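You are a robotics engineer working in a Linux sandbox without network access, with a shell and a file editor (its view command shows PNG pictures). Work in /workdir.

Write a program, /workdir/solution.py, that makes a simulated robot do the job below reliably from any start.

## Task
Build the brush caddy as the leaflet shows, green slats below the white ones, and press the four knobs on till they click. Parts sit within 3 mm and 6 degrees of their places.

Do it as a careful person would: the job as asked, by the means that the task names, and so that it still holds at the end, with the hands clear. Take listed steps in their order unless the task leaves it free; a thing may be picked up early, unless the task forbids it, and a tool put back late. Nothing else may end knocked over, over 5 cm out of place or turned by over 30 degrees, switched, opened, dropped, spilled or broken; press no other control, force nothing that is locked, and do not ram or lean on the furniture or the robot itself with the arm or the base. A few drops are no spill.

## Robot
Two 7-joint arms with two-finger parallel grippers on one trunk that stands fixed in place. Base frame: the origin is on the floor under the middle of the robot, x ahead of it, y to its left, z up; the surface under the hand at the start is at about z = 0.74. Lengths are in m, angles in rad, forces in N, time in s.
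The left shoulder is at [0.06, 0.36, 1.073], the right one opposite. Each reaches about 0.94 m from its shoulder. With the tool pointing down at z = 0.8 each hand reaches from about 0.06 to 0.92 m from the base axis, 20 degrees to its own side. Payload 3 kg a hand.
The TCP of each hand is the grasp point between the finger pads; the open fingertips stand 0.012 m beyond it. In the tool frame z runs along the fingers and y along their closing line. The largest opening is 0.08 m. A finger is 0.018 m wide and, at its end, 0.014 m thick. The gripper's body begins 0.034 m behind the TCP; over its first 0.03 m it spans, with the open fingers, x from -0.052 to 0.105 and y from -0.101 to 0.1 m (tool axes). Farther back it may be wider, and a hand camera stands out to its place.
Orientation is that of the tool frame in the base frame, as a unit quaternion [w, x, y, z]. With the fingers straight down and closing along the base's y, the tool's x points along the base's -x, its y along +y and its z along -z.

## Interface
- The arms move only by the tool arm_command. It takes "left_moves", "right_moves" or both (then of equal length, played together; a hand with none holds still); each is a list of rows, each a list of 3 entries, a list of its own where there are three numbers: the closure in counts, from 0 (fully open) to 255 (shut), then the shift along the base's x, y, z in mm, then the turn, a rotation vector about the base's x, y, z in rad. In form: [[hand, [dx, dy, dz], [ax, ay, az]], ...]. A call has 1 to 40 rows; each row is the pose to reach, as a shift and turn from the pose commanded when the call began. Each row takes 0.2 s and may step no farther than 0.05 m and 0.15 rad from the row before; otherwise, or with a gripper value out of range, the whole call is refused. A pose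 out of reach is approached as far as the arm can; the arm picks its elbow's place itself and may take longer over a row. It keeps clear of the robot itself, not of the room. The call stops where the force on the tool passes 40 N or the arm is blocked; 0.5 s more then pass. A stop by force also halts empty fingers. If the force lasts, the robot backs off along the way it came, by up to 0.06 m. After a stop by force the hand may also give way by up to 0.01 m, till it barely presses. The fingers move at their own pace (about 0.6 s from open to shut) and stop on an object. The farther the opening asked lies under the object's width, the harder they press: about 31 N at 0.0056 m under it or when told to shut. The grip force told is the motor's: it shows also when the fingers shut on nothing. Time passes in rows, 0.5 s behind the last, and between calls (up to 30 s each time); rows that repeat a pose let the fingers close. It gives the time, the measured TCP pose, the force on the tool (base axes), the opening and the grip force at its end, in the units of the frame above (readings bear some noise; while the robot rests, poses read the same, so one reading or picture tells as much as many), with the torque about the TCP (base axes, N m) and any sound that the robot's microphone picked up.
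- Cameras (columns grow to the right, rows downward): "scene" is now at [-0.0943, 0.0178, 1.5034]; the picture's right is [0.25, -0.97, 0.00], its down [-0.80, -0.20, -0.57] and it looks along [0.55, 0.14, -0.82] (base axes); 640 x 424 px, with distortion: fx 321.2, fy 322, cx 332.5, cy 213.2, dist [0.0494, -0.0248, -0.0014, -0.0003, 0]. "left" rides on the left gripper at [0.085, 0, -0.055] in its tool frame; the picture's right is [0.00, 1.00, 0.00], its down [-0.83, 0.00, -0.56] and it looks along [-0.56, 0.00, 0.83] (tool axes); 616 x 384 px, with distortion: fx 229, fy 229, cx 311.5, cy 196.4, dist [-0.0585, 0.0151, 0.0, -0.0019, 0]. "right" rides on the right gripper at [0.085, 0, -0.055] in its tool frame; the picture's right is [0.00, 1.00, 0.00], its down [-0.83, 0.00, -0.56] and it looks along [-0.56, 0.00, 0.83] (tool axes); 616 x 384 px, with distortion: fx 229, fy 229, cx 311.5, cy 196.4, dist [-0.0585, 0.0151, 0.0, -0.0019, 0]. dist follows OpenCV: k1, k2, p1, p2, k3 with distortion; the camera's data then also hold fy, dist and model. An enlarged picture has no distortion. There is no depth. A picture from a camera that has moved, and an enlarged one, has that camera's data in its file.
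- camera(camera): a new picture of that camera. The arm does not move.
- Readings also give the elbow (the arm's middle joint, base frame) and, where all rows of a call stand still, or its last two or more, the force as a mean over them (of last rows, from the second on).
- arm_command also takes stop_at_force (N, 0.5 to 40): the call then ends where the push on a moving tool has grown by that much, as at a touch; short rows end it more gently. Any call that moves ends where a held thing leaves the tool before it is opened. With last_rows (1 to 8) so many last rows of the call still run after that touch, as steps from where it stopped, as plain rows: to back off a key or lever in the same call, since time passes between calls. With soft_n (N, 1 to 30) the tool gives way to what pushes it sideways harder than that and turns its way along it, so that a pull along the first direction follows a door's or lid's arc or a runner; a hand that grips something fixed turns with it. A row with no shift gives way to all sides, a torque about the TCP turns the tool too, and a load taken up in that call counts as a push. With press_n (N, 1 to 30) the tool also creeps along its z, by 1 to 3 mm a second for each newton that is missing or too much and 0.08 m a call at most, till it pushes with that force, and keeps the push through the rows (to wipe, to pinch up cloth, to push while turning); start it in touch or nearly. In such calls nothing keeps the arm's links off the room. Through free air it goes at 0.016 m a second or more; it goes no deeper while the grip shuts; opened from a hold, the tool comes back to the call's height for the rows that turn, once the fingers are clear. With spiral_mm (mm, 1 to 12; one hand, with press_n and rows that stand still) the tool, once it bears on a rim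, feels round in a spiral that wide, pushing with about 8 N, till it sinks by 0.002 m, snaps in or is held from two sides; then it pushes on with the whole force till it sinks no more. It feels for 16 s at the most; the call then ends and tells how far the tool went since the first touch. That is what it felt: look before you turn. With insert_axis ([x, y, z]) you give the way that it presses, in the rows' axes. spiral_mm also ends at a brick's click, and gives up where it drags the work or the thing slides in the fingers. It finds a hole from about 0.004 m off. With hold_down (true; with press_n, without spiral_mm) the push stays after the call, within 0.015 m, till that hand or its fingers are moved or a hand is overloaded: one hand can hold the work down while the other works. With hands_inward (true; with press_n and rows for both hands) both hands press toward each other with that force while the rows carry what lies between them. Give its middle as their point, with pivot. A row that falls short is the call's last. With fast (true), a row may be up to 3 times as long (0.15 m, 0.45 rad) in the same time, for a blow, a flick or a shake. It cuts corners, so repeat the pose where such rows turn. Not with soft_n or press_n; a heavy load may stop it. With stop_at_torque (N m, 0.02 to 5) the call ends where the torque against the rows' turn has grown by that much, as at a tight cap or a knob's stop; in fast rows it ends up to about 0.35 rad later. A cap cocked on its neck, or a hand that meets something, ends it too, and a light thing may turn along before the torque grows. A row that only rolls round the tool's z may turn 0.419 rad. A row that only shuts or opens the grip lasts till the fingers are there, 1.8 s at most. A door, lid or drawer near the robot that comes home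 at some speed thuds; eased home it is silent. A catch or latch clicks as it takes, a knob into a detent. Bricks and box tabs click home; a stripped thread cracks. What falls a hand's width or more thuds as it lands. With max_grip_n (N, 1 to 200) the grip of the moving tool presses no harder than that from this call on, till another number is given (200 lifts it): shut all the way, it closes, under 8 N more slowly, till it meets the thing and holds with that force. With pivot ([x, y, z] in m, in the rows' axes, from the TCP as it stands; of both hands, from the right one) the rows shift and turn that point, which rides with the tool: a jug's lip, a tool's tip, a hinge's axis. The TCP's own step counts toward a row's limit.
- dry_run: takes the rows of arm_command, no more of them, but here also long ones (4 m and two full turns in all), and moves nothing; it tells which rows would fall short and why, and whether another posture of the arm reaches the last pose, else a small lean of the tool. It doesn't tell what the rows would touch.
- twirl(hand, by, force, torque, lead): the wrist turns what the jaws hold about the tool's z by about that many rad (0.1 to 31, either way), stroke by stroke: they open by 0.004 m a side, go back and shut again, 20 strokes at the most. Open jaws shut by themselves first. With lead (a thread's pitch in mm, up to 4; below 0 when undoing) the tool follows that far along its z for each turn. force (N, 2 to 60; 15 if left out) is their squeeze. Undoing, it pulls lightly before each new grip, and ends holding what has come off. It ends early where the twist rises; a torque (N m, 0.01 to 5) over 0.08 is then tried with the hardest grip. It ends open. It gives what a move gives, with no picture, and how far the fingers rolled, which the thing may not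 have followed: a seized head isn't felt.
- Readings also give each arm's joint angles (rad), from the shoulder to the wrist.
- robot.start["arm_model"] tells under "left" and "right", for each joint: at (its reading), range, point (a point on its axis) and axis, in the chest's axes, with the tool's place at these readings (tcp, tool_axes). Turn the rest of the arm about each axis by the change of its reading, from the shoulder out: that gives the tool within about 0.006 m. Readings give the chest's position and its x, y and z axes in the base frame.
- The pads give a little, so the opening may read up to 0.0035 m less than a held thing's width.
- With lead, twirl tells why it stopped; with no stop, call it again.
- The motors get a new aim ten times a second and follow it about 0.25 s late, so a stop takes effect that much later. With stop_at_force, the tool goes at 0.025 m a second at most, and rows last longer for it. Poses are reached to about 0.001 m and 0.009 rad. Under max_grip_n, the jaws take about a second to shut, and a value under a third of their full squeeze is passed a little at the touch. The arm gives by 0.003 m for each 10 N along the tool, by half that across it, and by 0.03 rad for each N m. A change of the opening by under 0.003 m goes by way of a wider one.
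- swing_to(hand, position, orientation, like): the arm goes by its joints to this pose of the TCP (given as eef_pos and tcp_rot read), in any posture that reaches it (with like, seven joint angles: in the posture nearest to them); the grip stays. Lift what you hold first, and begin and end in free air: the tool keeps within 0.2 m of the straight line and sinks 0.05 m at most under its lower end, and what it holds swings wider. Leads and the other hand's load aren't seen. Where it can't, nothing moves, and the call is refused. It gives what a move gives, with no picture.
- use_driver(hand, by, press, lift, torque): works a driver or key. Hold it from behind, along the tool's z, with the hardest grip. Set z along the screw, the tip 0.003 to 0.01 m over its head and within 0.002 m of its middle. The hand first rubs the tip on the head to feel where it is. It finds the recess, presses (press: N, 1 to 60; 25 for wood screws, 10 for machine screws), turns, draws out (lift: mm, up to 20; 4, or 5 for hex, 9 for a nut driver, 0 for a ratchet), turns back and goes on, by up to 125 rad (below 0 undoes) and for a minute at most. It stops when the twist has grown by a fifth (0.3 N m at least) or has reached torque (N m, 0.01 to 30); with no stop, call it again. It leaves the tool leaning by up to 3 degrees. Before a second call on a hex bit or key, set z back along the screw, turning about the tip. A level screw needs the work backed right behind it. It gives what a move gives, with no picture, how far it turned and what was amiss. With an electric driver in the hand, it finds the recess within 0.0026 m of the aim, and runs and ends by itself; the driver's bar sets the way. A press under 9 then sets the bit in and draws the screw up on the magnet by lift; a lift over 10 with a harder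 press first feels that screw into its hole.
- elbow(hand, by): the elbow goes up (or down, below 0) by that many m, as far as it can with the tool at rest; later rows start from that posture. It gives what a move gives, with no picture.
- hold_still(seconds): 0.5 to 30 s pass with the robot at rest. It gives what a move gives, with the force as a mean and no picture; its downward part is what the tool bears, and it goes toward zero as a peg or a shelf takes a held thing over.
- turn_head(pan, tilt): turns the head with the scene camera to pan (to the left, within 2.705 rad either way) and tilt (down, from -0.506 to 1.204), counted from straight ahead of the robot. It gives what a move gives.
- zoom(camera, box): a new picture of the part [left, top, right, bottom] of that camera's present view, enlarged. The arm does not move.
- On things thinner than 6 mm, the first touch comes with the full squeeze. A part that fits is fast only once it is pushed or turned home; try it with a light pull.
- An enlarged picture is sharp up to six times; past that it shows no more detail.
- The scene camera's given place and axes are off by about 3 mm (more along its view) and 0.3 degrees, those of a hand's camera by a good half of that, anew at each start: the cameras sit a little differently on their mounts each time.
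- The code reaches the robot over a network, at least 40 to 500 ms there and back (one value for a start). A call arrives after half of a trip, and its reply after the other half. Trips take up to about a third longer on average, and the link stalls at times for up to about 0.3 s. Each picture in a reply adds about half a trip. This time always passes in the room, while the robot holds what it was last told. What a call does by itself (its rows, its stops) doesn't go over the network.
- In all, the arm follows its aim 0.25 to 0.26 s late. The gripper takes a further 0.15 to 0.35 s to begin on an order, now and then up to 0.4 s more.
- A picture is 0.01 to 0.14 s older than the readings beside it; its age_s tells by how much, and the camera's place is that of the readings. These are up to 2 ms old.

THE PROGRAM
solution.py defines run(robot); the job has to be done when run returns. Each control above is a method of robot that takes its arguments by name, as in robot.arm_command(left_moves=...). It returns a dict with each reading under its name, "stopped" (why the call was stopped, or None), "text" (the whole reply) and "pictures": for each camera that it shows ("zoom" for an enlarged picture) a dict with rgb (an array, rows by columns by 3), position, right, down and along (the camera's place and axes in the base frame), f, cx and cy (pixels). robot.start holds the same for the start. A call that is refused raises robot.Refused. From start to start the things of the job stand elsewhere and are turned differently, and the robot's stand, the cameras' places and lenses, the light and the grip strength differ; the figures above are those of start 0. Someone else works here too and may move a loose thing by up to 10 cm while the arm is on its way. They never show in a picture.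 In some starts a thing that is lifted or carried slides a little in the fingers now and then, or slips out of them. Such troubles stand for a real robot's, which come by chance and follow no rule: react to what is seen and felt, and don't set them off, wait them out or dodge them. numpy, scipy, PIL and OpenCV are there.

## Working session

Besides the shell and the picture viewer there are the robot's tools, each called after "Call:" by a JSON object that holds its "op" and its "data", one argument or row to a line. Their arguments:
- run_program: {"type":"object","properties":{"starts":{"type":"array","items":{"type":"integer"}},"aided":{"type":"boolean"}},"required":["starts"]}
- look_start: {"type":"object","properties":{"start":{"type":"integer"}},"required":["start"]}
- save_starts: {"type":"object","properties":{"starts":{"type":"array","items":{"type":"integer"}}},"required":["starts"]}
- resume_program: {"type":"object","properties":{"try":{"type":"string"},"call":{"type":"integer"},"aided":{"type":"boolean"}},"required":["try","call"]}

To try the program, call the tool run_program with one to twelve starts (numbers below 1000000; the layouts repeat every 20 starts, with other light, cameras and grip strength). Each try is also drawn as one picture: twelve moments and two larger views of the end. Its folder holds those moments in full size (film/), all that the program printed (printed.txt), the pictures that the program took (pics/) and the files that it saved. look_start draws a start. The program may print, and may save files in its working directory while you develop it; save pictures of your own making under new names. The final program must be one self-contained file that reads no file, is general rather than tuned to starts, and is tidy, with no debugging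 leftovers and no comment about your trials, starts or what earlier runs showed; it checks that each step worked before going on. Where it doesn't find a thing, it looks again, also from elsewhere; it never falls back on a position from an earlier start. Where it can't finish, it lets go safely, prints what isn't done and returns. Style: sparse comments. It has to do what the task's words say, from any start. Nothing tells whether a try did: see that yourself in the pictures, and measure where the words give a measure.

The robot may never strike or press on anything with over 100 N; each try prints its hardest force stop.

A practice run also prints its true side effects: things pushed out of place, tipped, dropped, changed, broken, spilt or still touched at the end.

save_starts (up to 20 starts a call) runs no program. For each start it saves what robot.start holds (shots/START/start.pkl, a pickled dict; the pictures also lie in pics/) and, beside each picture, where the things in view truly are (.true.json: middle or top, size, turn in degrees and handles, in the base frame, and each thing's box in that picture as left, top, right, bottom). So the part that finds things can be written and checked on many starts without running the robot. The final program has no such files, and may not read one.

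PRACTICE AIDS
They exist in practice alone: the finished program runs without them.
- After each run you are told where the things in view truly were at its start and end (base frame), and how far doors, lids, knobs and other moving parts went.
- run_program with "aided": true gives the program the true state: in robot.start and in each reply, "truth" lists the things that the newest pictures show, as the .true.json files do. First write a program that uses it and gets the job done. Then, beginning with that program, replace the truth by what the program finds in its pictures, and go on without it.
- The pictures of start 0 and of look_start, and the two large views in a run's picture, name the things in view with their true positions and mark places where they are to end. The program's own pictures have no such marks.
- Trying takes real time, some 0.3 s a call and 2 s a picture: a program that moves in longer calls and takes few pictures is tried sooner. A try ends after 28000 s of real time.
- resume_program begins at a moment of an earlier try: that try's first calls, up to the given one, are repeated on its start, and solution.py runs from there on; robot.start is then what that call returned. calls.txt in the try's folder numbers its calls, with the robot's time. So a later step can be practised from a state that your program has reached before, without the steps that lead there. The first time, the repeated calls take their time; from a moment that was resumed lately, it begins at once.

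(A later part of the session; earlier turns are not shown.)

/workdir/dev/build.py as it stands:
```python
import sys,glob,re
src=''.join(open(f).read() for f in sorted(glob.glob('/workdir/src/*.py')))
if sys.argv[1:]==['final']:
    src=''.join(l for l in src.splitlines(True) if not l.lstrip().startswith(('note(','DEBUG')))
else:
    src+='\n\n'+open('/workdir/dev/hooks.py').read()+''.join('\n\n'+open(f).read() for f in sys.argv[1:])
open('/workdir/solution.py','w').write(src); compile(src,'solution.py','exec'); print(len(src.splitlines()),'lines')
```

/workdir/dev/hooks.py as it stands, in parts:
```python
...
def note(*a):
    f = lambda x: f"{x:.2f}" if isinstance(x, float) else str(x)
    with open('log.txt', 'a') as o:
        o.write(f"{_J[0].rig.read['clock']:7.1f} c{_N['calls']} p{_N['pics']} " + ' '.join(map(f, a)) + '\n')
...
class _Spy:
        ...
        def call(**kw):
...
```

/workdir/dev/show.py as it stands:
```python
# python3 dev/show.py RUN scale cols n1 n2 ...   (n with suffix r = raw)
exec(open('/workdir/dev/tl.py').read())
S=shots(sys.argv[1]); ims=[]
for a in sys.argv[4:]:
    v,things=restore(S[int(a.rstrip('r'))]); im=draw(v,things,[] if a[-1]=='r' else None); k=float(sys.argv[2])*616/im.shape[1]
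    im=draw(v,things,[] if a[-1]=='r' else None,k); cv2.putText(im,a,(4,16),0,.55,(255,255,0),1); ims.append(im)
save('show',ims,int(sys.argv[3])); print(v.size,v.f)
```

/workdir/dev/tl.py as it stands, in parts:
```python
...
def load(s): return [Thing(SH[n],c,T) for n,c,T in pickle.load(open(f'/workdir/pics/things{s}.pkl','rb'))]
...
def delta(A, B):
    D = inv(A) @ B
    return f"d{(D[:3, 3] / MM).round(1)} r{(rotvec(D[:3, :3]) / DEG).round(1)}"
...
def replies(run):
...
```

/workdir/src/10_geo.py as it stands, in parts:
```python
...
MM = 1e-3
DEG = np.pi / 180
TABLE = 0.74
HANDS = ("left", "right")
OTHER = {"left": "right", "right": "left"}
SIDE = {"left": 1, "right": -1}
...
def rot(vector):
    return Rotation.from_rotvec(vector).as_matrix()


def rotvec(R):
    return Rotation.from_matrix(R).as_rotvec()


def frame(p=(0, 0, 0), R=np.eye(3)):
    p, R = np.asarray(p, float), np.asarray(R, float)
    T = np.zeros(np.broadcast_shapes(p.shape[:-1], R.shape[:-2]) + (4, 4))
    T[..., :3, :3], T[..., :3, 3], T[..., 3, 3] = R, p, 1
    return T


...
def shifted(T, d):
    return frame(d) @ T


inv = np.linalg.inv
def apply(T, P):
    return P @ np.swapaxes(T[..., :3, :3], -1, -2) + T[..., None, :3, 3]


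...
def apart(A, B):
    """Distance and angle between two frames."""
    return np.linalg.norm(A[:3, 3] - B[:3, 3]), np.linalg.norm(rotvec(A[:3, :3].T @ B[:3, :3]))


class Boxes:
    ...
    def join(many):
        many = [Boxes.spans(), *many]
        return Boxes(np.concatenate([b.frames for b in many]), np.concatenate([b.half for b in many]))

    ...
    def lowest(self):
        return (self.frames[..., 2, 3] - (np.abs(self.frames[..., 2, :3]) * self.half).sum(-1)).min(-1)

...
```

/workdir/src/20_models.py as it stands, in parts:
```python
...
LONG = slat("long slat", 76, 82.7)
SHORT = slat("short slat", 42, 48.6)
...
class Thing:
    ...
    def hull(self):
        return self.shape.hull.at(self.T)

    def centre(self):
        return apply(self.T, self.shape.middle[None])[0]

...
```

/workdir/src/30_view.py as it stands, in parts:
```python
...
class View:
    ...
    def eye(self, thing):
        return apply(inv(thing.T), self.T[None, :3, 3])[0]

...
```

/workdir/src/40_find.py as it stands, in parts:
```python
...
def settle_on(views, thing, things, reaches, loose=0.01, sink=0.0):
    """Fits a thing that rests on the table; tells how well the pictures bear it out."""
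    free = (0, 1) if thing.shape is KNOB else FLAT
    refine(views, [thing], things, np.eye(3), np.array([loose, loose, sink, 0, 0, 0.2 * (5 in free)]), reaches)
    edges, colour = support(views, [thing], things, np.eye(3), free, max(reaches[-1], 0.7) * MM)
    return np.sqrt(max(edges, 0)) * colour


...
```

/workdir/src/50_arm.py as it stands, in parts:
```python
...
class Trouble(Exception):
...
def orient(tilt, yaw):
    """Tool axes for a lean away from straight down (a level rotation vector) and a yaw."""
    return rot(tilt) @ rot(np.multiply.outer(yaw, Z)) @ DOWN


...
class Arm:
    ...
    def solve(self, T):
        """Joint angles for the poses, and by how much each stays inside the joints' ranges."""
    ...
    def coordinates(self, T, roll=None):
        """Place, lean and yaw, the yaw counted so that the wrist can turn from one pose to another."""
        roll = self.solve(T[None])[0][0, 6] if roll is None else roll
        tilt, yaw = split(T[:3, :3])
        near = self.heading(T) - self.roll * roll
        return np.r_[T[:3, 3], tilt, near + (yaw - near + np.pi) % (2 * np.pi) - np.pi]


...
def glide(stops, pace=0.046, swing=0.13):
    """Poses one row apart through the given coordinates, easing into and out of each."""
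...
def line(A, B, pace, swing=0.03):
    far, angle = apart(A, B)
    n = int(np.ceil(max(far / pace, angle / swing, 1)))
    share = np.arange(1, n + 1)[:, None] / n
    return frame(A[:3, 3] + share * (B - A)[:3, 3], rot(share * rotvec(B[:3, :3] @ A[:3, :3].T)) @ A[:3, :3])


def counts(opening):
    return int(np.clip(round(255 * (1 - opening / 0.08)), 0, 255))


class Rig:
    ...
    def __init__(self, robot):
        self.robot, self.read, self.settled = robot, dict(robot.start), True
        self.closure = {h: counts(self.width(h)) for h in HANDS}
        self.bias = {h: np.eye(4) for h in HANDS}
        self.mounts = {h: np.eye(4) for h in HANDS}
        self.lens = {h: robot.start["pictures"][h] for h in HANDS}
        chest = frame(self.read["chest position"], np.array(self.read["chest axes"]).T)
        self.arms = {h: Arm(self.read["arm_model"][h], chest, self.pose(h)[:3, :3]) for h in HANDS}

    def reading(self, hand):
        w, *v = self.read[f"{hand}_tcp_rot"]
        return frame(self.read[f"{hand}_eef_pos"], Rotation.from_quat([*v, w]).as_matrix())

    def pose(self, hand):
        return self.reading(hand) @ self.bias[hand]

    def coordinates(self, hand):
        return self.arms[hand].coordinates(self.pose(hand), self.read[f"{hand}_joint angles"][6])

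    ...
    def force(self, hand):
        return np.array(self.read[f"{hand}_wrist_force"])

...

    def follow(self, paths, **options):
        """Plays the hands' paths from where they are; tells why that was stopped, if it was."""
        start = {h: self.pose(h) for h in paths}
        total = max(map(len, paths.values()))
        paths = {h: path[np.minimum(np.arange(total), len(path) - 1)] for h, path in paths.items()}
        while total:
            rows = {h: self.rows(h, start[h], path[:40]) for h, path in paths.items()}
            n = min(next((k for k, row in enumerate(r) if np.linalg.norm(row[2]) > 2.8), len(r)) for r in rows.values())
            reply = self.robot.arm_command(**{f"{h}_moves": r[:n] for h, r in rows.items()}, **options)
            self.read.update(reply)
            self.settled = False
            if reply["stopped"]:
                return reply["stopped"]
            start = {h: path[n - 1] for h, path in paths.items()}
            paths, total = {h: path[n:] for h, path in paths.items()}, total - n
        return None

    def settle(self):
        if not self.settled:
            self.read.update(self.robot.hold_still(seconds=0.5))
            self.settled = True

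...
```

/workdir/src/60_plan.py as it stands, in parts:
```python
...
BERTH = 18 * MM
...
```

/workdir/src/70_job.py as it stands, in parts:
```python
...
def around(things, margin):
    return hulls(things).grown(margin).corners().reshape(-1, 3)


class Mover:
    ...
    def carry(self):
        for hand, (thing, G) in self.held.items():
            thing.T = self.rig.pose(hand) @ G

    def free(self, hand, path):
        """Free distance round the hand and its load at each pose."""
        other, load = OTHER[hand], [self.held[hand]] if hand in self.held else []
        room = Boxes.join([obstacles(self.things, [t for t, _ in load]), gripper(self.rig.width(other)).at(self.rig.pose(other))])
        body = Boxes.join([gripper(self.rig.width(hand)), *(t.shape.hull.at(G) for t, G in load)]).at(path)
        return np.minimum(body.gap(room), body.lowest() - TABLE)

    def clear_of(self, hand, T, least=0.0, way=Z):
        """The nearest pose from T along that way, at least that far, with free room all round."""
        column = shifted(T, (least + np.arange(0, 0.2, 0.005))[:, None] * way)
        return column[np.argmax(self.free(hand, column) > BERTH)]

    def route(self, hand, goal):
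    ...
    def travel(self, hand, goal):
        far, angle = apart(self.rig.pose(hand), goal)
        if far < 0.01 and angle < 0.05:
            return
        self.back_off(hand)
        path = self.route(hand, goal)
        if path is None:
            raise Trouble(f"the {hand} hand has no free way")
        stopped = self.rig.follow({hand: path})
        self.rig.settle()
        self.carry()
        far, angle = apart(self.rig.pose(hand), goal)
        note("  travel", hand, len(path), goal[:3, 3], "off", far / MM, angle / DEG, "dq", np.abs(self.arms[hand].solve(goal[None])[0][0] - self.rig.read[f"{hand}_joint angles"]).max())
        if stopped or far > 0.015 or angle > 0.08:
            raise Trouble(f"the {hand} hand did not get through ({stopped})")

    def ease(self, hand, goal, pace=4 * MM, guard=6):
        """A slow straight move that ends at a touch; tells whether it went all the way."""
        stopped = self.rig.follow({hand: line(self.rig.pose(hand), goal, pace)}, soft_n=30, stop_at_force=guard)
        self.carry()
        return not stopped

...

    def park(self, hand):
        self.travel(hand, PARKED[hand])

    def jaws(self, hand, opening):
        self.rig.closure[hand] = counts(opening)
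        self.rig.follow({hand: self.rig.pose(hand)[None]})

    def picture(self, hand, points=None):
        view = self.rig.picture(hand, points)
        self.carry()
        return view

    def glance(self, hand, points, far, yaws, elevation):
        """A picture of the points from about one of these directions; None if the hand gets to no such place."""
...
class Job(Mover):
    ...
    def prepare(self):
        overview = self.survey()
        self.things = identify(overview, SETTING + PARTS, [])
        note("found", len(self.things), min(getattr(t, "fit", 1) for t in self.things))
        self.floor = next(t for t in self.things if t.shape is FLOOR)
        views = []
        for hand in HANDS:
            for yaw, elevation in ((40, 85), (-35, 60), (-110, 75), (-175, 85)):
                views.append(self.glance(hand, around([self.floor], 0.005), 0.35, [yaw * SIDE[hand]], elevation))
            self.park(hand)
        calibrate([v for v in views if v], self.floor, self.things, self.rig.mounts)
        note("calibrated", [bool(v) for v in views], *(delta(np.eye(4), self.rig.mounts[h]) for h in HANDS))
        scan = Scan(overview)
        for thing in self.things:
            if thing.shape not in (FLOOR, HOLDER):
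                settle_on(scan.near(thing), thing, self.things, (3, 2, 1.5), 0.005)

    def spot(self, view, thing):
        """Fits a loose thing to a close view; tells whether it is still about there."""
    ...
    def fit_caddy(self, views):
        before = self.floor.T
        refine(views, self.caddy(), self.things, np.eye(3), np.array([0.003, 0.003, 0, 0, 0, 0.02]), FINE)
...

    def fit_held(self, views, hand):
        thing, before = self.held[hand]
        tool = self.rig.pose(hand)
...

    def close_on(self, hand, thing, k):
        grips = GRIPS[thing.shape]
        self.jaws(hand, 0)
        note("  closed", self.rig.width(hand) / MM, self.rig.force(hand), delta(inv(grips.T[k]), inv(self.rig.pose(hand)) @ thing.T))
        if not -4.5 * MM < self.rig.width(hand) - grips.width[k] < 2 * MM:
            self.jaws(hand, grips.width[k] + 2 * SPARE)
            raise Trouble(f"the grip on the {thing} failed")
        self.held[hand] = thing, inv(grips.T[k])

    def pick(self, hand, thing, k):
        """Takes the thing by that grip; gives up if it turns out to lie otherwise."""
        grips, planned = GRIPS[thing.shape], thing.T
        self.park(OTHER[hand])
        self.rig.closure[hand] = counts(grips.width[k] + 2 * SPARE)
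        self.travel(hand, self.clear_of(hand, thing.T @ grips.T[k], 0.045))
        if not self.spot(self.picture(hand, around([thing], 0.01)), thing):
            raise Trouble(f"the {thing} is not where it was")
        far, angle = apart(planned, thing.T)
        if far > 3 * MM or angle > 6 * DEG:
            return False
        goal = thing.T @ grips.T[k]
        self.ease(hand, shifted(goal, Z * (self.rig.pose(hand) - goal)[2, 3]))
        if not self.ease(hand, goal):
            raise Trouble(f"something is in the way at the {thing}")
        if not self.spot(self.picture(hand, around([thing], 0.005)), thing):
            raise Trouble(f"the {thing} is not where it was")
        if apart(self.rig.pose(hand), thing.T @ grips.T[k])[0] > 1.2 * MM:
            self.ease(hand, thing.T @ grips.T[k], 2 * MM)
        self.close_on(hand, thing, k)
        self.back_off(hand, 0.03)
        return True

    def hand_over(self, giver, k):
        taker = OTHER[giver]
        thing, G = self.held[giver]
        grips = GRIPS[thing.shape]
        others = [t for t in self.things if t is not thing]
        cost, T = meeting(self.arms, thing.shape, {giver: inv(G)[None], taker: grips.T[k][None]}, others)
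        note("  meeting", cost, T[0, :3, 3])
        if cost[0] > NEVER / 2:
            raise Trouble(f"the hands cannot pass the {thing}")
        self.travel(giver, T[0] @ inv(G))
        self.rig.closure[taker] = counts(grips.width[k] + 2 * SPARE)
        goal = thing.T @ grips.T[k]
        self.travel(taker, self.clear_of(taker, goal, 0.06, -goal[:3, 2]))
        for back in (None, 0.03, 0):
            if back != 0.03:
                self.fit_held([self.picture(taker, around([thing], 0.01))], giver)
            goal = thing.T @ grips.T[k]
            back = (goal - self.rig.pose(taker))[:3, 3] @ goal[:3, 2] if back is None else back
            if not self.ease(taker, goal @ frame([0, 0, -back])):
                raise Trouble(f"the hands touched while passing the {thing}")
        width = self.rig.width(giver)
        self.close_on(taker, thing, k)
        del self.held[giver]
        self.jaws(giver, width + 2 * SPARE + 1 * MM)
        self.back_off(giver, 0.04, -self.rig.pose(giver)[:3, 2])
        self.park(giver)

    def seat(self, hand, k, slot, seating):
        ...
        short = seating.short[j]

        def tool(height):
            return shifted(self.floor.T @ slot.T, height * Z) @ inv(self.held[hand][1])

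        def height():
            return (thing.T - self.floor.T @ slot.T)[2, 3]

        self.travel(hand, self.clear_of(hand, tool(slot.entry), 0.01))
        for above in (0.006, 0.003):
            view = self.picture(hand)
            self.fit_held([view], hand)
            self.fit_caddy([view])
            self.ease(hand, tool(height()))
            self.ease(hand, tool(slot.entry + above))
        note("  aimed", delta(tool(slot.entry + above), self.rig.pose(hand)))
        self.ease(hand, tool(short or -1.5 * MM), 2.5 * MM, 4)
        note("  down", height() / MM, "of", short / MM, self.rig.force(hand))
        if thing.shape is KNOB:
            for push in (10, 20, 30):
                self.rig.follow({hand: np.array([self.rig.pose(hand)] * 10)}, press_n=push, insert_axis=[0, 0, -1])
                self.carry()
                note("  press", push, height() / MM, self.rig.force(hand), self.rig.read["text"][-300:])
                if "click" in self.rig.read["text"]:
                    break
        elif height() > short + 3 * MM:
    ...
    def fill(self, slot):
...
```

View /workdir/pics/show.png

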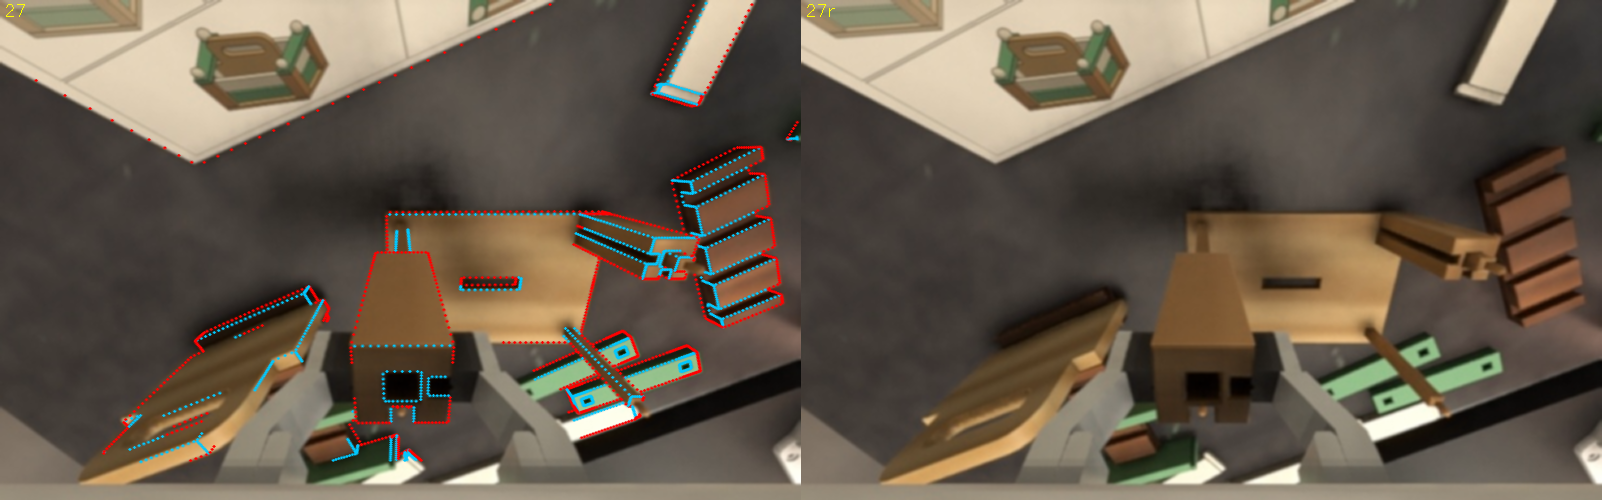

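```bash
cd /workdir; cat > dev/e11.py <<'E'
def run(robot):
    job=Job(robot); rig=job.rig; rng=np.random.default_rng(1); log=[]
    def go(goals): rig.follow({h: glide(np.array([rig.coordinates(h), rig.arms[h].coordinates(T)])) for h, T in goals.items()})
    for cyc in range(14):
        go({h:frame([rng.uniform(.4,.62),SIDE[h]*rng.uniform(.25,.4),1.06],orient(np.r_[rng.uniform(-.2,.2,2),0],SIDE[h]*rng.uniform(-1.5,.5))) for h in HANDS})
        rig.settle(); cmd={h:np.zeros(3) for h in HANDS}; seq=[{h:(cmd[h].copy(),rig.reading(h)) for h in HANDS}]
        for dz,lat,pace in ((14,2,4),(5,.7,2.5),(5,.5,2.5),(10,0,2.5),(10,.5,2.5),(10,0,2.5)):
            rows={}
            for h in HANDS:
                d=rng.normal(0,lat,2) if lat else np.zeros(2); n=int(np.ceil(dz/pace))
                rows[h+'_moves']=[[0,[d[0],d[1],-dz*(k+1)/n],[0,0,0]] for k in range(n)]; cmd[h]+=[d[0],d[1],-dz]
            if cyc%2: rig.read.update(job.rig.robot.arm_command(**rows,soft_n=30,stop_at_force=6))
            else: rig.read.update(job.rig.robot.arm_command(**rows,stop_at_force=6))
            seq.append({h:(cmd[h].copy(),rig.reading(h)) for h in HANDS})
        log.append(seq)
    pickle.dump(log,open('track.pkl','wb'))
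E
python3 dev/build.py dev/e11.py
```

```text
1476 lines
```

Call:
{"op": "run_program", "data": {
  "starts": [64,74],
  "aided": true
}}

```text
start 64: the program ran to its end; ended at 167 s after 112 calls; force stops 0; side effects: none; picture: runs/015_start64/film.png
truly, at the start (base frame, m): caddy floor middle [0.492, -0.029, 0.799], turned -120.0 degrees; grooved post middle [0.531, -0.234, 0.782], turned -15.0 degrees; grooved post middle [0.263, -0.335, 0.782], turned -86.0 degrees; grooved post middle [0.646, -0.368, 0.782], turned -115.0 degrees; grooved post middle [0.419, -0.465, 0.782], turned 124.0 degrees; long slat middle [0.357, 0.251, 0.765], turned -99.0 degrees; long slat middle [0.448, 0.237, 0.765], turned -99.0 degrees; long slat middle [0.222, 0.099, 0.746], turned 88.0 degrees; long slat middle [0.28, 0.248, 0.746], turned -80.0 degrees; short slat middle [0.467, -0.371, 0.746], turned -132.0 degrees; short slat middle [0.632, -0.452, 0.746], turned 164.0 degrees; short slat middle [0.604, -0.27, 0.746], turned 137.0 degrees; short slat middle [0.246, -0.07, 0.746], turned -92.0 degrees; handle board middle [0.567, 0.216, 0.821], turned -95.0 degrees; top rail middle [0.336, -0.067, 0.746], turned -179.0 degrees; top rail middle [0.284, -0.126, 0.746], turned -3.0 degrees
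truly, at the end (base frame, m): caddy floor middle [0.492, -0.029, 0.799], turned -120.0 degrees; grooved post middle [0.531, -0.234, 0.782], turned -15.0 degrees; grooved post middle [0.263, -0.335, 0.782], turned -86.0 degrees; grooved post middle [0.646, -0.368, 0.782], turned -115.0 degrees; grooved post middle [0.419, -0.465, 0.782], turned 124.0 degrees; long slat middle [0.357, 0.251, 0.765], turned -99.0 degrees; long slat middle [0.448, 0.237, 0.765], turned -99.0 degrees; long slat middle [0.222, 0.099, 0.746], turned 88.0 degrees; long slat middle [0.28, 0.248, 0.746], turned -80.0 degrees; short slat middle [0.467, -0.371, 0.746], turned -132.0 degrees; short slat middle [0.632, -0.452, 0.746], turned 164.0 degrees; short slat middle [0.604, -0.27, 0.746], turned 137.0 degrees; short slat middle [0.246, -0.07, 0.746], turned -92.0 degrees; handle board middle [0.567, 0.216, 0.821], turned -95.0 degrees; top rail middle [0.336, -0.067, 0.746], turned -179.0 degrees; top rail middle [0.284, -0.126, 0.746], turned -3.0 degrees

start 74: the program ran to its end; ended at 159 s after 112 calls; force stops 0; side effects: none; picture: runs/015_start74/film.png
truly, at the start (base frame, m): caddy floor middle [0.573, 0.06, 0.799], turned -117.0 degrees; grooved post middle [0.417, 0.011, 0.782], turned -178.0 degrees; grooved post middle [0.727, -0.412, 0.782], turned -103.0 degrees; grooved post middle [0.588, -0.311, 0.782], turned -43.0 degrees; grooved post middle [0.35, -0.241, 0.782], turned -179.0 degrees; long slat middle [0.407, 0.293, 0.765], turned -90.0 degrees; long slat middle [0.499, 0.294, 0.765], turned -90.0 degrees; long slat middle [0.545, 0.294, 0.765], turned -90.0 degrees; long slat middle [0.326, 0.191, 0.746], turned 100.0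 degrees; short slat middle [0.399, -0.139, 0.765], turned -96.0 degrees; short slat middle [0.45, -0.249, 0.746], turned -16.0 degrees; short slat middle [0.73, -0.294, 0.746], turned -67.0 degrees; short slat middle [0.338, -0.354, 0.746], turned 135.0 degrees; handle board middle [0.686, 0.305, 0.821], turned -84.0 degrees; top rail middle [0.268, 0.236, 0.746], turned 179.0 degrees; top rail middle [0.318, 0.013, 0.746], turned -11.0 degrees
truly, at the end (base frame, m): caddy floor middle [0.573, 0.06, 0.799], turned -117.0 degrees; grooved post middle [0.417, 0.011, 0.782], turned -178.0 degrees; grooved post middle [0.727, -0.412, 0.782], turned -103.0 degrees; grooved post middle [0.588, -0.311, 0.782], turned -43.0 degrees; grooved post middle [0.35, -0.241, 0.782], turned -179.0 degrees; long slat middle [0.407, 0.293, 0.765], turned -90.0 degrees; long slat middle [0.499, 0.294, 0.765], turned -90.0 degrees; long slat middle [0.545, 0.294, 0.765], turned -90.0 degrees; long slat middle [0.326, 0.191, 0.746], turned 100.0 degrees; short slat middle [0.399, -0.139, 0.765], turned -96.0 degrees; short slat middle [0.45, -0.249, 0.746], turned -16.0 degrees; short slat middle [0.73, -0.294, 0.746], turned -67.0 degrees; short slat middle [0.338, -0.354, 0.746], turned 135.0 degrees; handle board middle [0.686, 0.305, 0.821], turned -84.0 degrees; top rail middle [0.268, 0.236, 0.746], turned 179.0 degrees; top rail middle [0.318, 0.013, 0.746], turned -11.0 degrees
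```

```bash
cd /workdir; python3 - <<'E'
exec(open('/workdir/dev/tl.py').read())
for s in (64,74):
    L=pickle.load(open(f'runs/015_start{s}/track.pkl','rb'))
    for par in (0,1):
        E=np.array([[(x[h][1][:3,3]-seq[0][h][1][:3,3])*1000-x[h][0] for x in seq] for seq in L[par::2] for h in HANDS])
        A=np.array([[rotvec(x[h][1][:3,:3]@seq[0][h][1][:3,:3].T)/DEG for x in seq] for seq in L[par::2] for h in HANDS])
        print(s,'soft' if par else 'plain','step rms xy',np.sqrt((np.diff(E[...,:2],axis=1)**2).sum(2).mean(0)),'z',np.sqrt((np.diff(E[...,2],axis=1)**2).mean(0)),'rot',np.sqrt((np.diff(A,axis=1)**2).sum(2).mean(0)))
        if s==64:
            for e in E[:5]: print('    ',' '.join(f'({a:5.2f},{b:5.2f})' for a,b in e[1:,:2]))
E
```

```text
64 plain step rms xy [1.03 0.72 0.68 0.74 0.65 1.09] z [0.72 0.48 0.5  0.54 0.55 0.55] rot [0.06 0.1  0.11 0.11 0.07 0.07]
     (-0.36, 0.31) (-0.32, 1.49) (-0.63, 1.12) (-0.63, 1.12) (-0.58, 1.61) (-0.68, 1.41)
     ( 1.67,-0.37) ( 1.35,-0.17) ( 1.44,-0.23) ( 1.64, 0.27) ( 1.30, 0.21) ( 1.20,-0.59)
     (-0.15, 0.76) (-0.42, 0.50) (-0.45,-0.01) (-0.05,-0.01) (-0.62, 0.86) (-0.62,-0.04)
     (-0.79, 1.00) (-0.62,-0.25) ( 0.03, 0.46) (-0.17, 0.26) ( 0.38,-0.87) ( 0.18, 1.23)
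     (-1.00,-0.17) (-1.03,-0.34) (-0.87, 0.29) (-1.17,-0.41) (-1.77,-0.49) (-0.47, 0.21)
64 soft step rms xy [0.49 0.42 0.48 0.43 0.52 0.46] z [0.44 0.3  0.35 0.4  0.43 0.33] rot [0.04 0.04 0.09 0.07 0.06 0.07]
     ( 0.37,-0.17) (-0.10,-0.51) ( 0.47,-0.36) ( 0.17,-0.26) ( 0.12, 0.24) ( 0.72, 0.24)
     (-0.20, 0.37) (-0.33, 0.52) (-0.77, 0.30) (-0.37, 0.40) (-0.62, 1.04) (-0.22, 0.84)
     (-0.20,-0.49) (-0.18,-0.22) (-0.35,-0.16) ( 0.05,-0.46) (-0.22, 0.07) ( 0.08, 0.17)
     ( 0.36,-0.35) (-0.16,-0.49) (-0.27, 0.22) ( 0.13, 0.12) ( 0.40, 0.08) ( 0.20, 0.08)
     ( 0.25, 0.39) ( 0.19, 0.03) (-0.13,-0.11) ( 0.47,-0.21) (-0.43, 0.51) ( 0.07, 0.41)
74 plain step rms xy [0.74 0.64 0.85 0.7  0.57 0.51] z [0.72 0.51 0.4  0.44 0.62 0.69] rot [0.06 0.06 0.07 0.06 0.06 0.  ]
74 soft step rms xy [0.39 0.5  0.55 0.48 0.63 0.48] z [0.46 0.32 0.32 0.28 0.42 0.31] rot [0.04 0.07 0.09 0.07 0.06 0.06]
```

```bash
cd /workdir
python3 - <<'E'
s=open('/workdir/src/50_arm.py').read()
s=s.replace('''        self.mounts = {h: np.eye(4) for h in HANDS}
''','''        self.mounts = {h: np.eye(4) for h in HANDS}
        self.scatter = {h: np.zeros(3) for h in HANDS}
''')
a=s.index("    def follow(self"); b=s.index("    def picture(self")
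s=s[:a]+'''    def call(self, control, **arguments):
        reply = getattr(self.robot, control)(**arguments)
        self.read.update(reply)
        self.settled = control == "hold_still"
        return reply["stopped"]

    def follow(self, paths, **options):
        """Plays the hands' paths from where they are; tells why that was stopped, if it was."""
        start = {h: shifted(self.pose(h), -self.scatter[h]) for h in paths}
        total, stopped = max(map(len, paths.values())), None
        rest = {h: path[np.minimum(np.arange(total), len(path) - 1)] for h, path in paths.items()}
        while total and not stopped:
            rows = {h: self.rows(h, start[h], path[:40]) for h, path in rest.items()}
            n = min(next((k for k, row in enumerate(r) if np.linalg.norm(row[2]) > 2.8), len(r)) for r in rows.values())
            stopped = self.call("arm_command", **{f"{h}_moves": r[:n] for h, r in rows.items()}, **options)
            start = {h: path[n - 1] for h, path in rest.items()}
            rest, total = {h: path[n:] for h, path in rest.items()}, total - n
        for h, path in paths.items():  # half of a slow move's miss is chance and must not be corrected
            miss = (self.pose(h) - path[-1])[:3, 3]
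            self.scatter[h] = miss / 2 * ("soft_n" in options and not stopped and np.linalg.norm(miss) < 1.5 * MM)
        return stopped

    def jaws(self, hand, opening):
        self.closure[hand] = counts(opening)
        return self.call("arm_command", **{f"{hand}_moves": [[self.closure[hand], [0, 0, 0], [0, 0, 0]]]})

    def settle(self):
        if not self.settled:
            self.call("hold_still", seconds=0.5)

'''+s[b:]
open('/workdir/src/50_arm.py','w').write(s)
s=open('/workdir/src/70_job.py').read()
a=s.index("    def ease(self"); b=s.index("    def park(self")
s=s[:a]+'''    def ease(self, hand, goal, way=Z, pace=4 * MM, guard=6, tip=np.zeros(3)):
        """A slow move onto a line along that way and on to the goal; tells whether it got there untouched."""
        now = self.rig.pose(hand)
        if apart(now, goal)[1] < 0.7 * DEG:
            goal = frame(goal[:3, 3] + (goal - now)[:3, :3] @ tip, now[:3, :3])
        onto = shifted(goal, way * ((now - goal)[:3, 3] @ way))
        path = np.concatenate([line(now, onto, pace)[:-1], line(onto, goal, pace)])
        stopped = self.rig.follow({hand: path}, soft_n=30, stop_at_force=guard)
        self.carry()
        return not stopped

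    def back_off(self, hand, least=0.0, way=Z):
        T = self.rig.pose(hand)
        if least or self.free(hand, T) < BERTH - 4 * MM:
            if not self.ease(hand, self.clear_of(hand, T, least, way), way, 5 * MM, 12):
                raise Trouble(f"the {hand} hand caught on something")

'''+s[b:]
a=s.index("    def jaws(self"); b=s.index("    def picture(self")
s=s[:a]+s[b:]
s=s.replace("self.jaws(","self.rig.jaws(")
s=s.replace('''        self.back_off(hand)
        path = self.route(hand, goal)
''','''        self.back_off(hand)
        easy = self.arms[hand].solve(self.rig.pose(hand)[None])[0][0]
        if np.abs(easy - self.rig.read[f"{hand}_joint angles"]).max() > 0.9:
            self.rig.call("elbow", hand=hand, by=0.3)
            note("  elbow", np.abs(easy - self.rig.read[f"{hand}_joint angles"]).max())
        path = self.route(hand, goal)
''')
s=s.replace('''        self.ease(hand, shifted(goal, Z * (self.rig.pose(hand) - goal)[2, 3]))
''','')
s=s.replace("self.ease(hand, thing.T @ grips.T[k], 2 * MM)","self.ease(hand, thing.T @ grips.T[k])")
s=s.replace('''            for yaw, elevation in ((40, 85), (-35, 60), (-110, 75), (-175, 85)):
                views.append(self.glance(hand, around([self.floor], 0.005), 0.35, [yaw * SIDE[hand]], elevation))
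''','''            for far, yaw, elevation in ((0.36, 30, 85), (0.19, 10, 60), (0.19, -170, 60), (0.36, -150, 85)):
                views.append(self.glance(hand, around([self.floor], 0.005), far, [yaw * SIDE[hand]], elevation))
''')
open('/workdir/src/70_job.py','w').write(s)
E
cat > dev/e12.py <<'E'
def run(robot):
    job=Job(robot); rig=job.rig
    job.prepare()
    def tooling(thing,top):
        x=thing.T[:3,0]; yaw=np.arctan2(x[1],x[0])+np.pi/2; yaw=(yaw+np.pi/2)%np.pi-np.pi/2
        return frame([*thing.centre()[:2],TABLE+top+0.012],orient(np.zeros(3),yaw))
    def drag(hand,thing,top,opening,push,moves):
        job.park(OTHER[hand]); rig.closure[hand]=counts(opening)
        job.travel(hand,job.clear_of(hand,tooling(thing,top),0.045))
        job.spot(job.picture(hand,around([thing],.01)),thing)
        job.ease(hand,shifted(tooling(thing,top),Z*.004)); ok=job.ease(hand,shifted(tooling(thing,top),-Z*.003),pace=1.5*MM,guard=3)
        note('touch',ok,(rig.pose(hand)[2,3]-TABLE-top)/MM,rig.force(hand))
        G=inv(rig.pose(hand))@thing.T
        for d,a in moves:
            T=rig.pose(hand); goal=frame(T[:3,3]+thing.T[:3,0]*d[0]+np.cross(Z,thing.T[:3,0])*d[1],rot(Z*a*DEG)@T[:3,:3])
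            st=rig.follow({hand:line(T,goal,5*MM,.05)},press_n=push)
            f=rig.force(hand); want=rig.pose(hand)@G; want[2,3]=thing.T[2,3]; old=thing.T; thing.T=want
            note('DRAG',thing,push,d,a,st,f,delta(goal,rig.pose(hand)))
            v=job.picture(hand,around([thing],.02)); fit=settle_on([v],thing,job.things,(8,5,3,1.5,.8),.02)
            note('   followed',fit,delta(want,thing.T)); G=inv(rig.pose(hand))@thing.T
        job.back_off(hand,0.04)
    try:
        flat=lambda t: abs(t.T[2,2])<.5
        near=lambda ts,p: min(ts,key=lambda t:np.linalg.norm(t.centre()[:2]-p))
        s=near([t for t in job.things if t.shape is SHORT and flat(t)],(.73,-.29))
        drag('right',s,.012,.03,4,[((.03,0),0),((-.03,0),0),((0,.02),0),((0,-.02),30)])
        drag('right',s,.012,.03,10,[((.03,0),0),((-.03,0),-30)])
        s=near([t for t in job.things if t.shape is LONG and not flat(t)],(.41,.29))
        drag('left',s,.0424,.0,3,[((.015,0),0),((-.015,0),0)])
        slot=job.steps[-1][0]; slot.T=shifted(slot.T,-0*Z)
        job.fill(slot)
    except Trouble as e: note('TROUBLE',e)
E
python3 - <<'E'
s=open('/workdir/src/70_job.py').read()
a=s.index("        for above in (0.006, 0.003):"); b=s.index('        note("  down"')
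s=s[:a]+'''        for above in (0.009, 0.004):
            view = self.picture(hand)
            self.fit_held([view], hand)
            self.fit_caddy([view])
            tip = apply(self.held[hand][1] @ inv(thing.T), np.r_[thing.centre()[:2], thing.hull().lowest()][None])[0]
            self.ease(hand, tool(slot.entry + above), tip=tip)
        note("  aimed", delta(tool(slot.entry + above), self.rig.pose(hand)))
        self.ease(hand, tool(short or -1.5 * MM), Z, 2.5 * MM, 4, tip)
'''+s[b:]
s=s.replace("self.clear_of(hand, tool(slot.entry), 0.01)","self.clear_of(hand, tool(slot.entry), 0.015)")
s=s.replace("self.ease(taker, goal @ frame([0, 0, -back]))","self.ease(taker, goal @ frame([0, 0, -back]), goal[:3, 2])")
s=s.replace('''        for back in (None, 0.03, 0):
            if back != 0.03:
                self.fit_held([self.picture(taker, around([thing], 0.01))], giver)
            goal = thing.T @ grips.T[k]
            back = (goal - self.rig.pose(taker))[:3, 3] @ goal[:3, 2] if back is None else back
''','''        for back in (0.03, 0):
            self.fit_held([self.picture(taker, around([thing], 0.01))], giver)
            goal = thing.T @ grips.T[k]
''')
open('/workdir/src/70_job.py','w').write(s)
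E
python3 dev/build.py dev/e12.py
```

```text
1503 lines
```

Call:
{"op": "run_program", "data": {
  "starts": [74],
  "aided": true
}}

```text
start 74: the program ran to its end; ended at 204 s after 117 calls; force stops 0; side effects: none; picture: runs/016_start74/film.png
truly, at the start (base frame, m): caddy floor middle [0.573, 0.06, 0.799], turned -117.0 degrees; grooved post middle [0.417, 0.011, 0.782], turned -178.0 degrees; grooved post middle [0.727, -0.412, 0.782], turned -103.0 degrees; grooved post middle [0.588, -0.311, 0.782], turned -43.0 degrees; grooved post middle [0.35, -0.241, 0.782], turned -179.0 degrees; long slat middle [0.407, 0.293, 0.765], turned -90.0 degrees; long slat middle [0.499, 0.294, 0.765], turned -90.0 degrees; long slat middle [0.545, 0.294, 0.765], turned -90.0 degrees; long slat middle [0.326, 0.191, 0.746], turned 100.0 degrees; short slat middle [0.399, -0.139, 0.765], turned -96.0 degrees; short slat middle [0.45, -0.249, 0.746], turned -16.0 degrees; short slat middle [0.73, -0.294, 0.746], turned -67.0 degrees; short slat middle [0.338, -0.354, 0.746], turned 135.0 degrees; handle board middle [0.686, 0.305, 0.821], turned -84.0 degrees; top rail middle [0.268, 0.236, 0.746], turned 179.0 degrees; top rail middle [0.318, 0.013, 0.746], turned -11.0 degrees
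truly, at the end (base frame, m): caddy floor middle [0.575, 0.062, 0.799], turned -117.0 degrees; grooved post middle [0.417, 0.011, 0.782], turned -178.0 degrees; grooved post middle [0.727, -0.412, 0.782], turned -103.0 degrees; grooved post middle [0.588, -0.311, 0.782], turned -43.0 degrees; grooved post middle [0.35, -0.241, 0.782], turned -179.0 degrees; long slat middle [0.407, 0.292, 0.765], turned -89.0 degrees; long slat middle [0.499, 0.295, 0.765], turned -89.0 degrees; long slat middle [0.545, 0.296, 0.765], turned -89.0 degrees; long slat middle [0.326, 0.191, 0.746], turned 100.0 degrees; short slat middle [0.399, -0.139, 0.765], turned -96.0 degrees; short slat middle [0.45, -0.249, 0.746], turned -16.0 degrees; short slat middle [0.733, -0.295, 0.746], turned -60.0 degrees; short slat middle [0.338, -0.354, 0.746], turned 135.0 degrees; handle board middle [0.686, 0.305, 0.821], turned -84.0 degrees; top rail middle [0.268, 0.236, 0.746], turned 179.0 degrees; top rail middle [0.318, 0.013, 0.746], turned -11.0 degrees
```

```bash
cd /workdir; grep -v travel runs/016_start74/log.txt | cut -c1-420
```

```text
   18.4 c18 p8 found 24 0.62
   94.0 c48 p16 calibrated [True, True, True, True, True, True, True, True] d[ 1.6  0.7 -3.2] r[ 0.  -0.2  0. ] d[0.3 0.8 1.5] r[0.1 0.1 0.1]
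  101.5 c51 p17   spot white short slat [(0.93, 0.96)] d[-1.4  0.  -1.1] r[-0.  0. -0.]
  104.6 c53 p17    > arm_command {'soft_n': 30, 'stop_at_force': 3} stopped in row 5 (right hand): the force on the tool changed by as much as was asked; the commanded pose now lies on the row's line, as far along as the tool got | None [[-0.1, 0.5, 1.4]]
  106.0 c53 p17 touch False 12.69 [-0.1  0.5  1.4]
  108.0 c54 p17 DRAG white short slat 4 (0.03, 0) 0 None [-0.7  1.2  4.7] d[-0.7  0.   0.2] r[-0.1 -0.1  0. ]
  109.1 c56 p18    followed 0.77 d[-1.8 -0.  -0.8] r[-0.   0.2 -0. ]
  111.2 c57 p18 DRAG white short slat 4 (-0.03, 0) 0 None [ 0.2 -0.9  3.4] d[ 0.7 -1.1 -0.1] r[ 0. -0. -0.]
  112.2 c59 p19    followed 0.94 d[ 1.8  0.  -0.7] r[-0.  0. -0.]
  113.8 c60 p19 DRAG white short slat 4 (0, 0.02) 0 None [-1.3 -1.3  5.9] d[0.5 0.3 0.1] r[-0.  0.  0.]
  114.9 c62 p20    followed 0.62 d[-0.1  0.   2.5] r[-0.   0.9 -0. ]
  117.8 c63 p20 DRAG white short slat 4 (0, -0.02) 30 None [-0.2  0.   3.3] d[-0.2  0.2 -0.2] r[-0.  -0.3  0.1]
  118.8 c65 p21    followed 0.86 d[ 0.2  0.  -0. ] r[ 0.  -3.1  0. ]
  122.4 c68 p22   spot white short slat [(0.95, 0.94)] d[-0.2  0.   0.5] r[ 0. -0.  0.]
  125.2 c70 p22    > arm_command {'soft_n': 30, 'stop_at_force': 3} stopped in row 5 (right hand): the force on the tool changed by as much as was asked; the commanded pose now lies on the row's line, as far along as the tool got | None [[0.4, -0.4, 0.3]]
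  126.7 c70 p22 touch False 12.64 [ 0.4 -0.4  0.3]
  128.5 c71 p22 DRAG white short slat 10 (0.03, 0) 0 None [-1.9  1.8 10.9] d[-1.9 -0.1 -0.2] r[-0.1 -0.2  0.1]
  129.5 c73 p23    followed 0.96 d[-6.1 -0.  -0.5] r[-0.   0.3 -0. ]
  132.5 c74 p23 DRAG white short slat 10 (-0.03, 0) -30 None [ 0.9 -1.2  9.5] d[-0.9 -2.8  0.2] r[-0.  -0.1 -0.3]
  133.5 c76 p24    followed 0.93 d[ 5.7 -0.  -2.7] r[-0.   9.  -0.1]
  147.8 c83 p25   spot green long slat [(0.94, 0.91)] d[-1.4  1.   0. ] r[0.  0.  0.2]
  150.7 c85 p25    > arm_command {'soft_n': 30, 'stop_at_force': 3} stopped in row 5 (left hand): the force on the tool changed by as much as was asked; the commanded pose now lies on the row's line, as far along as the tool got | None [[0.2, -1.0, -0.9]]
  152.2 c85 p25 touch False 11.58 [ 0.2 -1.  -0.9]
  153.6 c86 p25 DRAG green long slat 3 (0.015, 0) 0 None [0.5 0.4 2.8] d[ 0.1  0.3 -0.2] r[ 0.  0. -0.]
  154.6 c88 p26    followed 0.87 d[-4.3 -0.   0. ] r[0.  0.  1.8]
  156.1 c89 p26 DRAG green long slat 3 (-0.015, 0) 0 None [-0.3 -1.5  3.7] d[-0.1 -0.4  0.1] r[-0.   0.   0.1]
  157.2 c91 p27    followed 0.89 d[4.3 0.5 0. ] r[ 0.  -0.  -1.1]
  159.7 c92 p27 PLAN knob [ 0.64 -0.12  0.75] 0.01 [('right', 108)]
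  172.1 c97 p28   spot knob [(0.98, 0.9)] d[-1.3  0.2  0. ] r[ 0.  0. -0.]
  176.3 c100 p29   spot knob [(0.96, 0.66)] d[0.2 0.3 0. ] r[ 0. -0.  0.]
  177.6 c101 p29   closed 22.70 [ 0.6 -1.   0.1] d[ 0.7 -0.2 -0.2] r[-0.1  0.1  0. ]
  184.7 c105 p30   held d[-1.9 -0.1  0.5] r[-0.  0. -0.] [0.   0.53]
  184.7 c105 p30   caddy d[0.1 0.1 0. ] r[ 0. -0.  0.] [0.88 1.  ]
  187.1 c108 p31   held d[-0.6 -0.1  0.5] r[-0.  0. -0.] [0.   0.65]
  187.1 c108 p31   caddy d[0. 0. 0.] r[ 0.  0. -0.] [0.88 1.  ]
  188.3 c109 p31   aimed d[ 0.5 -0.3  0.2] r[-0.1 -0.1 -0.1]
  188.3 c110 p31    > arm_command {'soft_n': 30, 'stop_at_force': 4} stopped in row 6 (right hand): the force on the tool changed by as much as was asked; the commanded pose now lies on the row's line, as far along as the tool got | None [[0.0, 0.5, -1.3]]
  190.2 c110 p31   down 1.19 of 0.00 [ 0.   0.5 -1.3]
  192.8 c111 p31   press 10 -0.22 [-1.7 -2.4 10.9] s: [0.4, 0.478, 0.143, 1.993, -0.101, 0.67, -0.487]
right_elbow: [0.2532, -0.2645, 1.316]
right joints allow a turn about the tool's z of: [3.142, -3.665]
chest position: [-0.0003, -0.0001, 1.0731]
chest axes: [[1.0, 0.0, 0.0003], [0.0, 1.0, 0.0], [-0.0003, 0.0, 1.0]]
head pan, tilt: [-0.038, 0.899]
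  195.4 c112 p31   press 20 -3.53 [-5.  -2.7 20.3] : [0.4, 0.487, 0.143, 1.991, -0.103, 0.66, -0.487]
right_elbow: [0.2573, -0.2635, 1.3133]
right joints allow a turn about the tool's z of: [3.142, -3.665]
chest position: [-0.0005, -0.0001, 1.0731]
chest axes: [[1.0, 0.0, 0.0005], [0.0, 1.0, 0.0], [-0.0005, 0.0, 1.0]]
head pan, tilt: [-0.038, 0.899]
  198.0 c113 p31   press 30 -3.64 [-6.3 -3.7 29.4] : [0.4, 0.489, 0.143, 1.991, -0.105, 0.653, -0.487]
right_elbow: [0.2573, -0.2635, 1.3133]
right joints allow a turn about the tool's z of: [3.142, -3.665]
chest position: [-0.0005, 0.0001, 1.0731]
chest axes: [[1.0, 0.0, 0.0007], [0.0, 1.0, 0.0], [-0.0007, 0.0, 1.0]]
head pan, tilt: [-0.038, 0.899]
  203.7 c117 p32   caddy d[ 2.4 -1.3  0. ] r[-0.  -0.   0.7] [0.83 1.  ]
  203.7 c117 p32   seated d[-0.1 -0.2 -0.2] r[-0.  0. -0.] [0.59 0.8 ]
```

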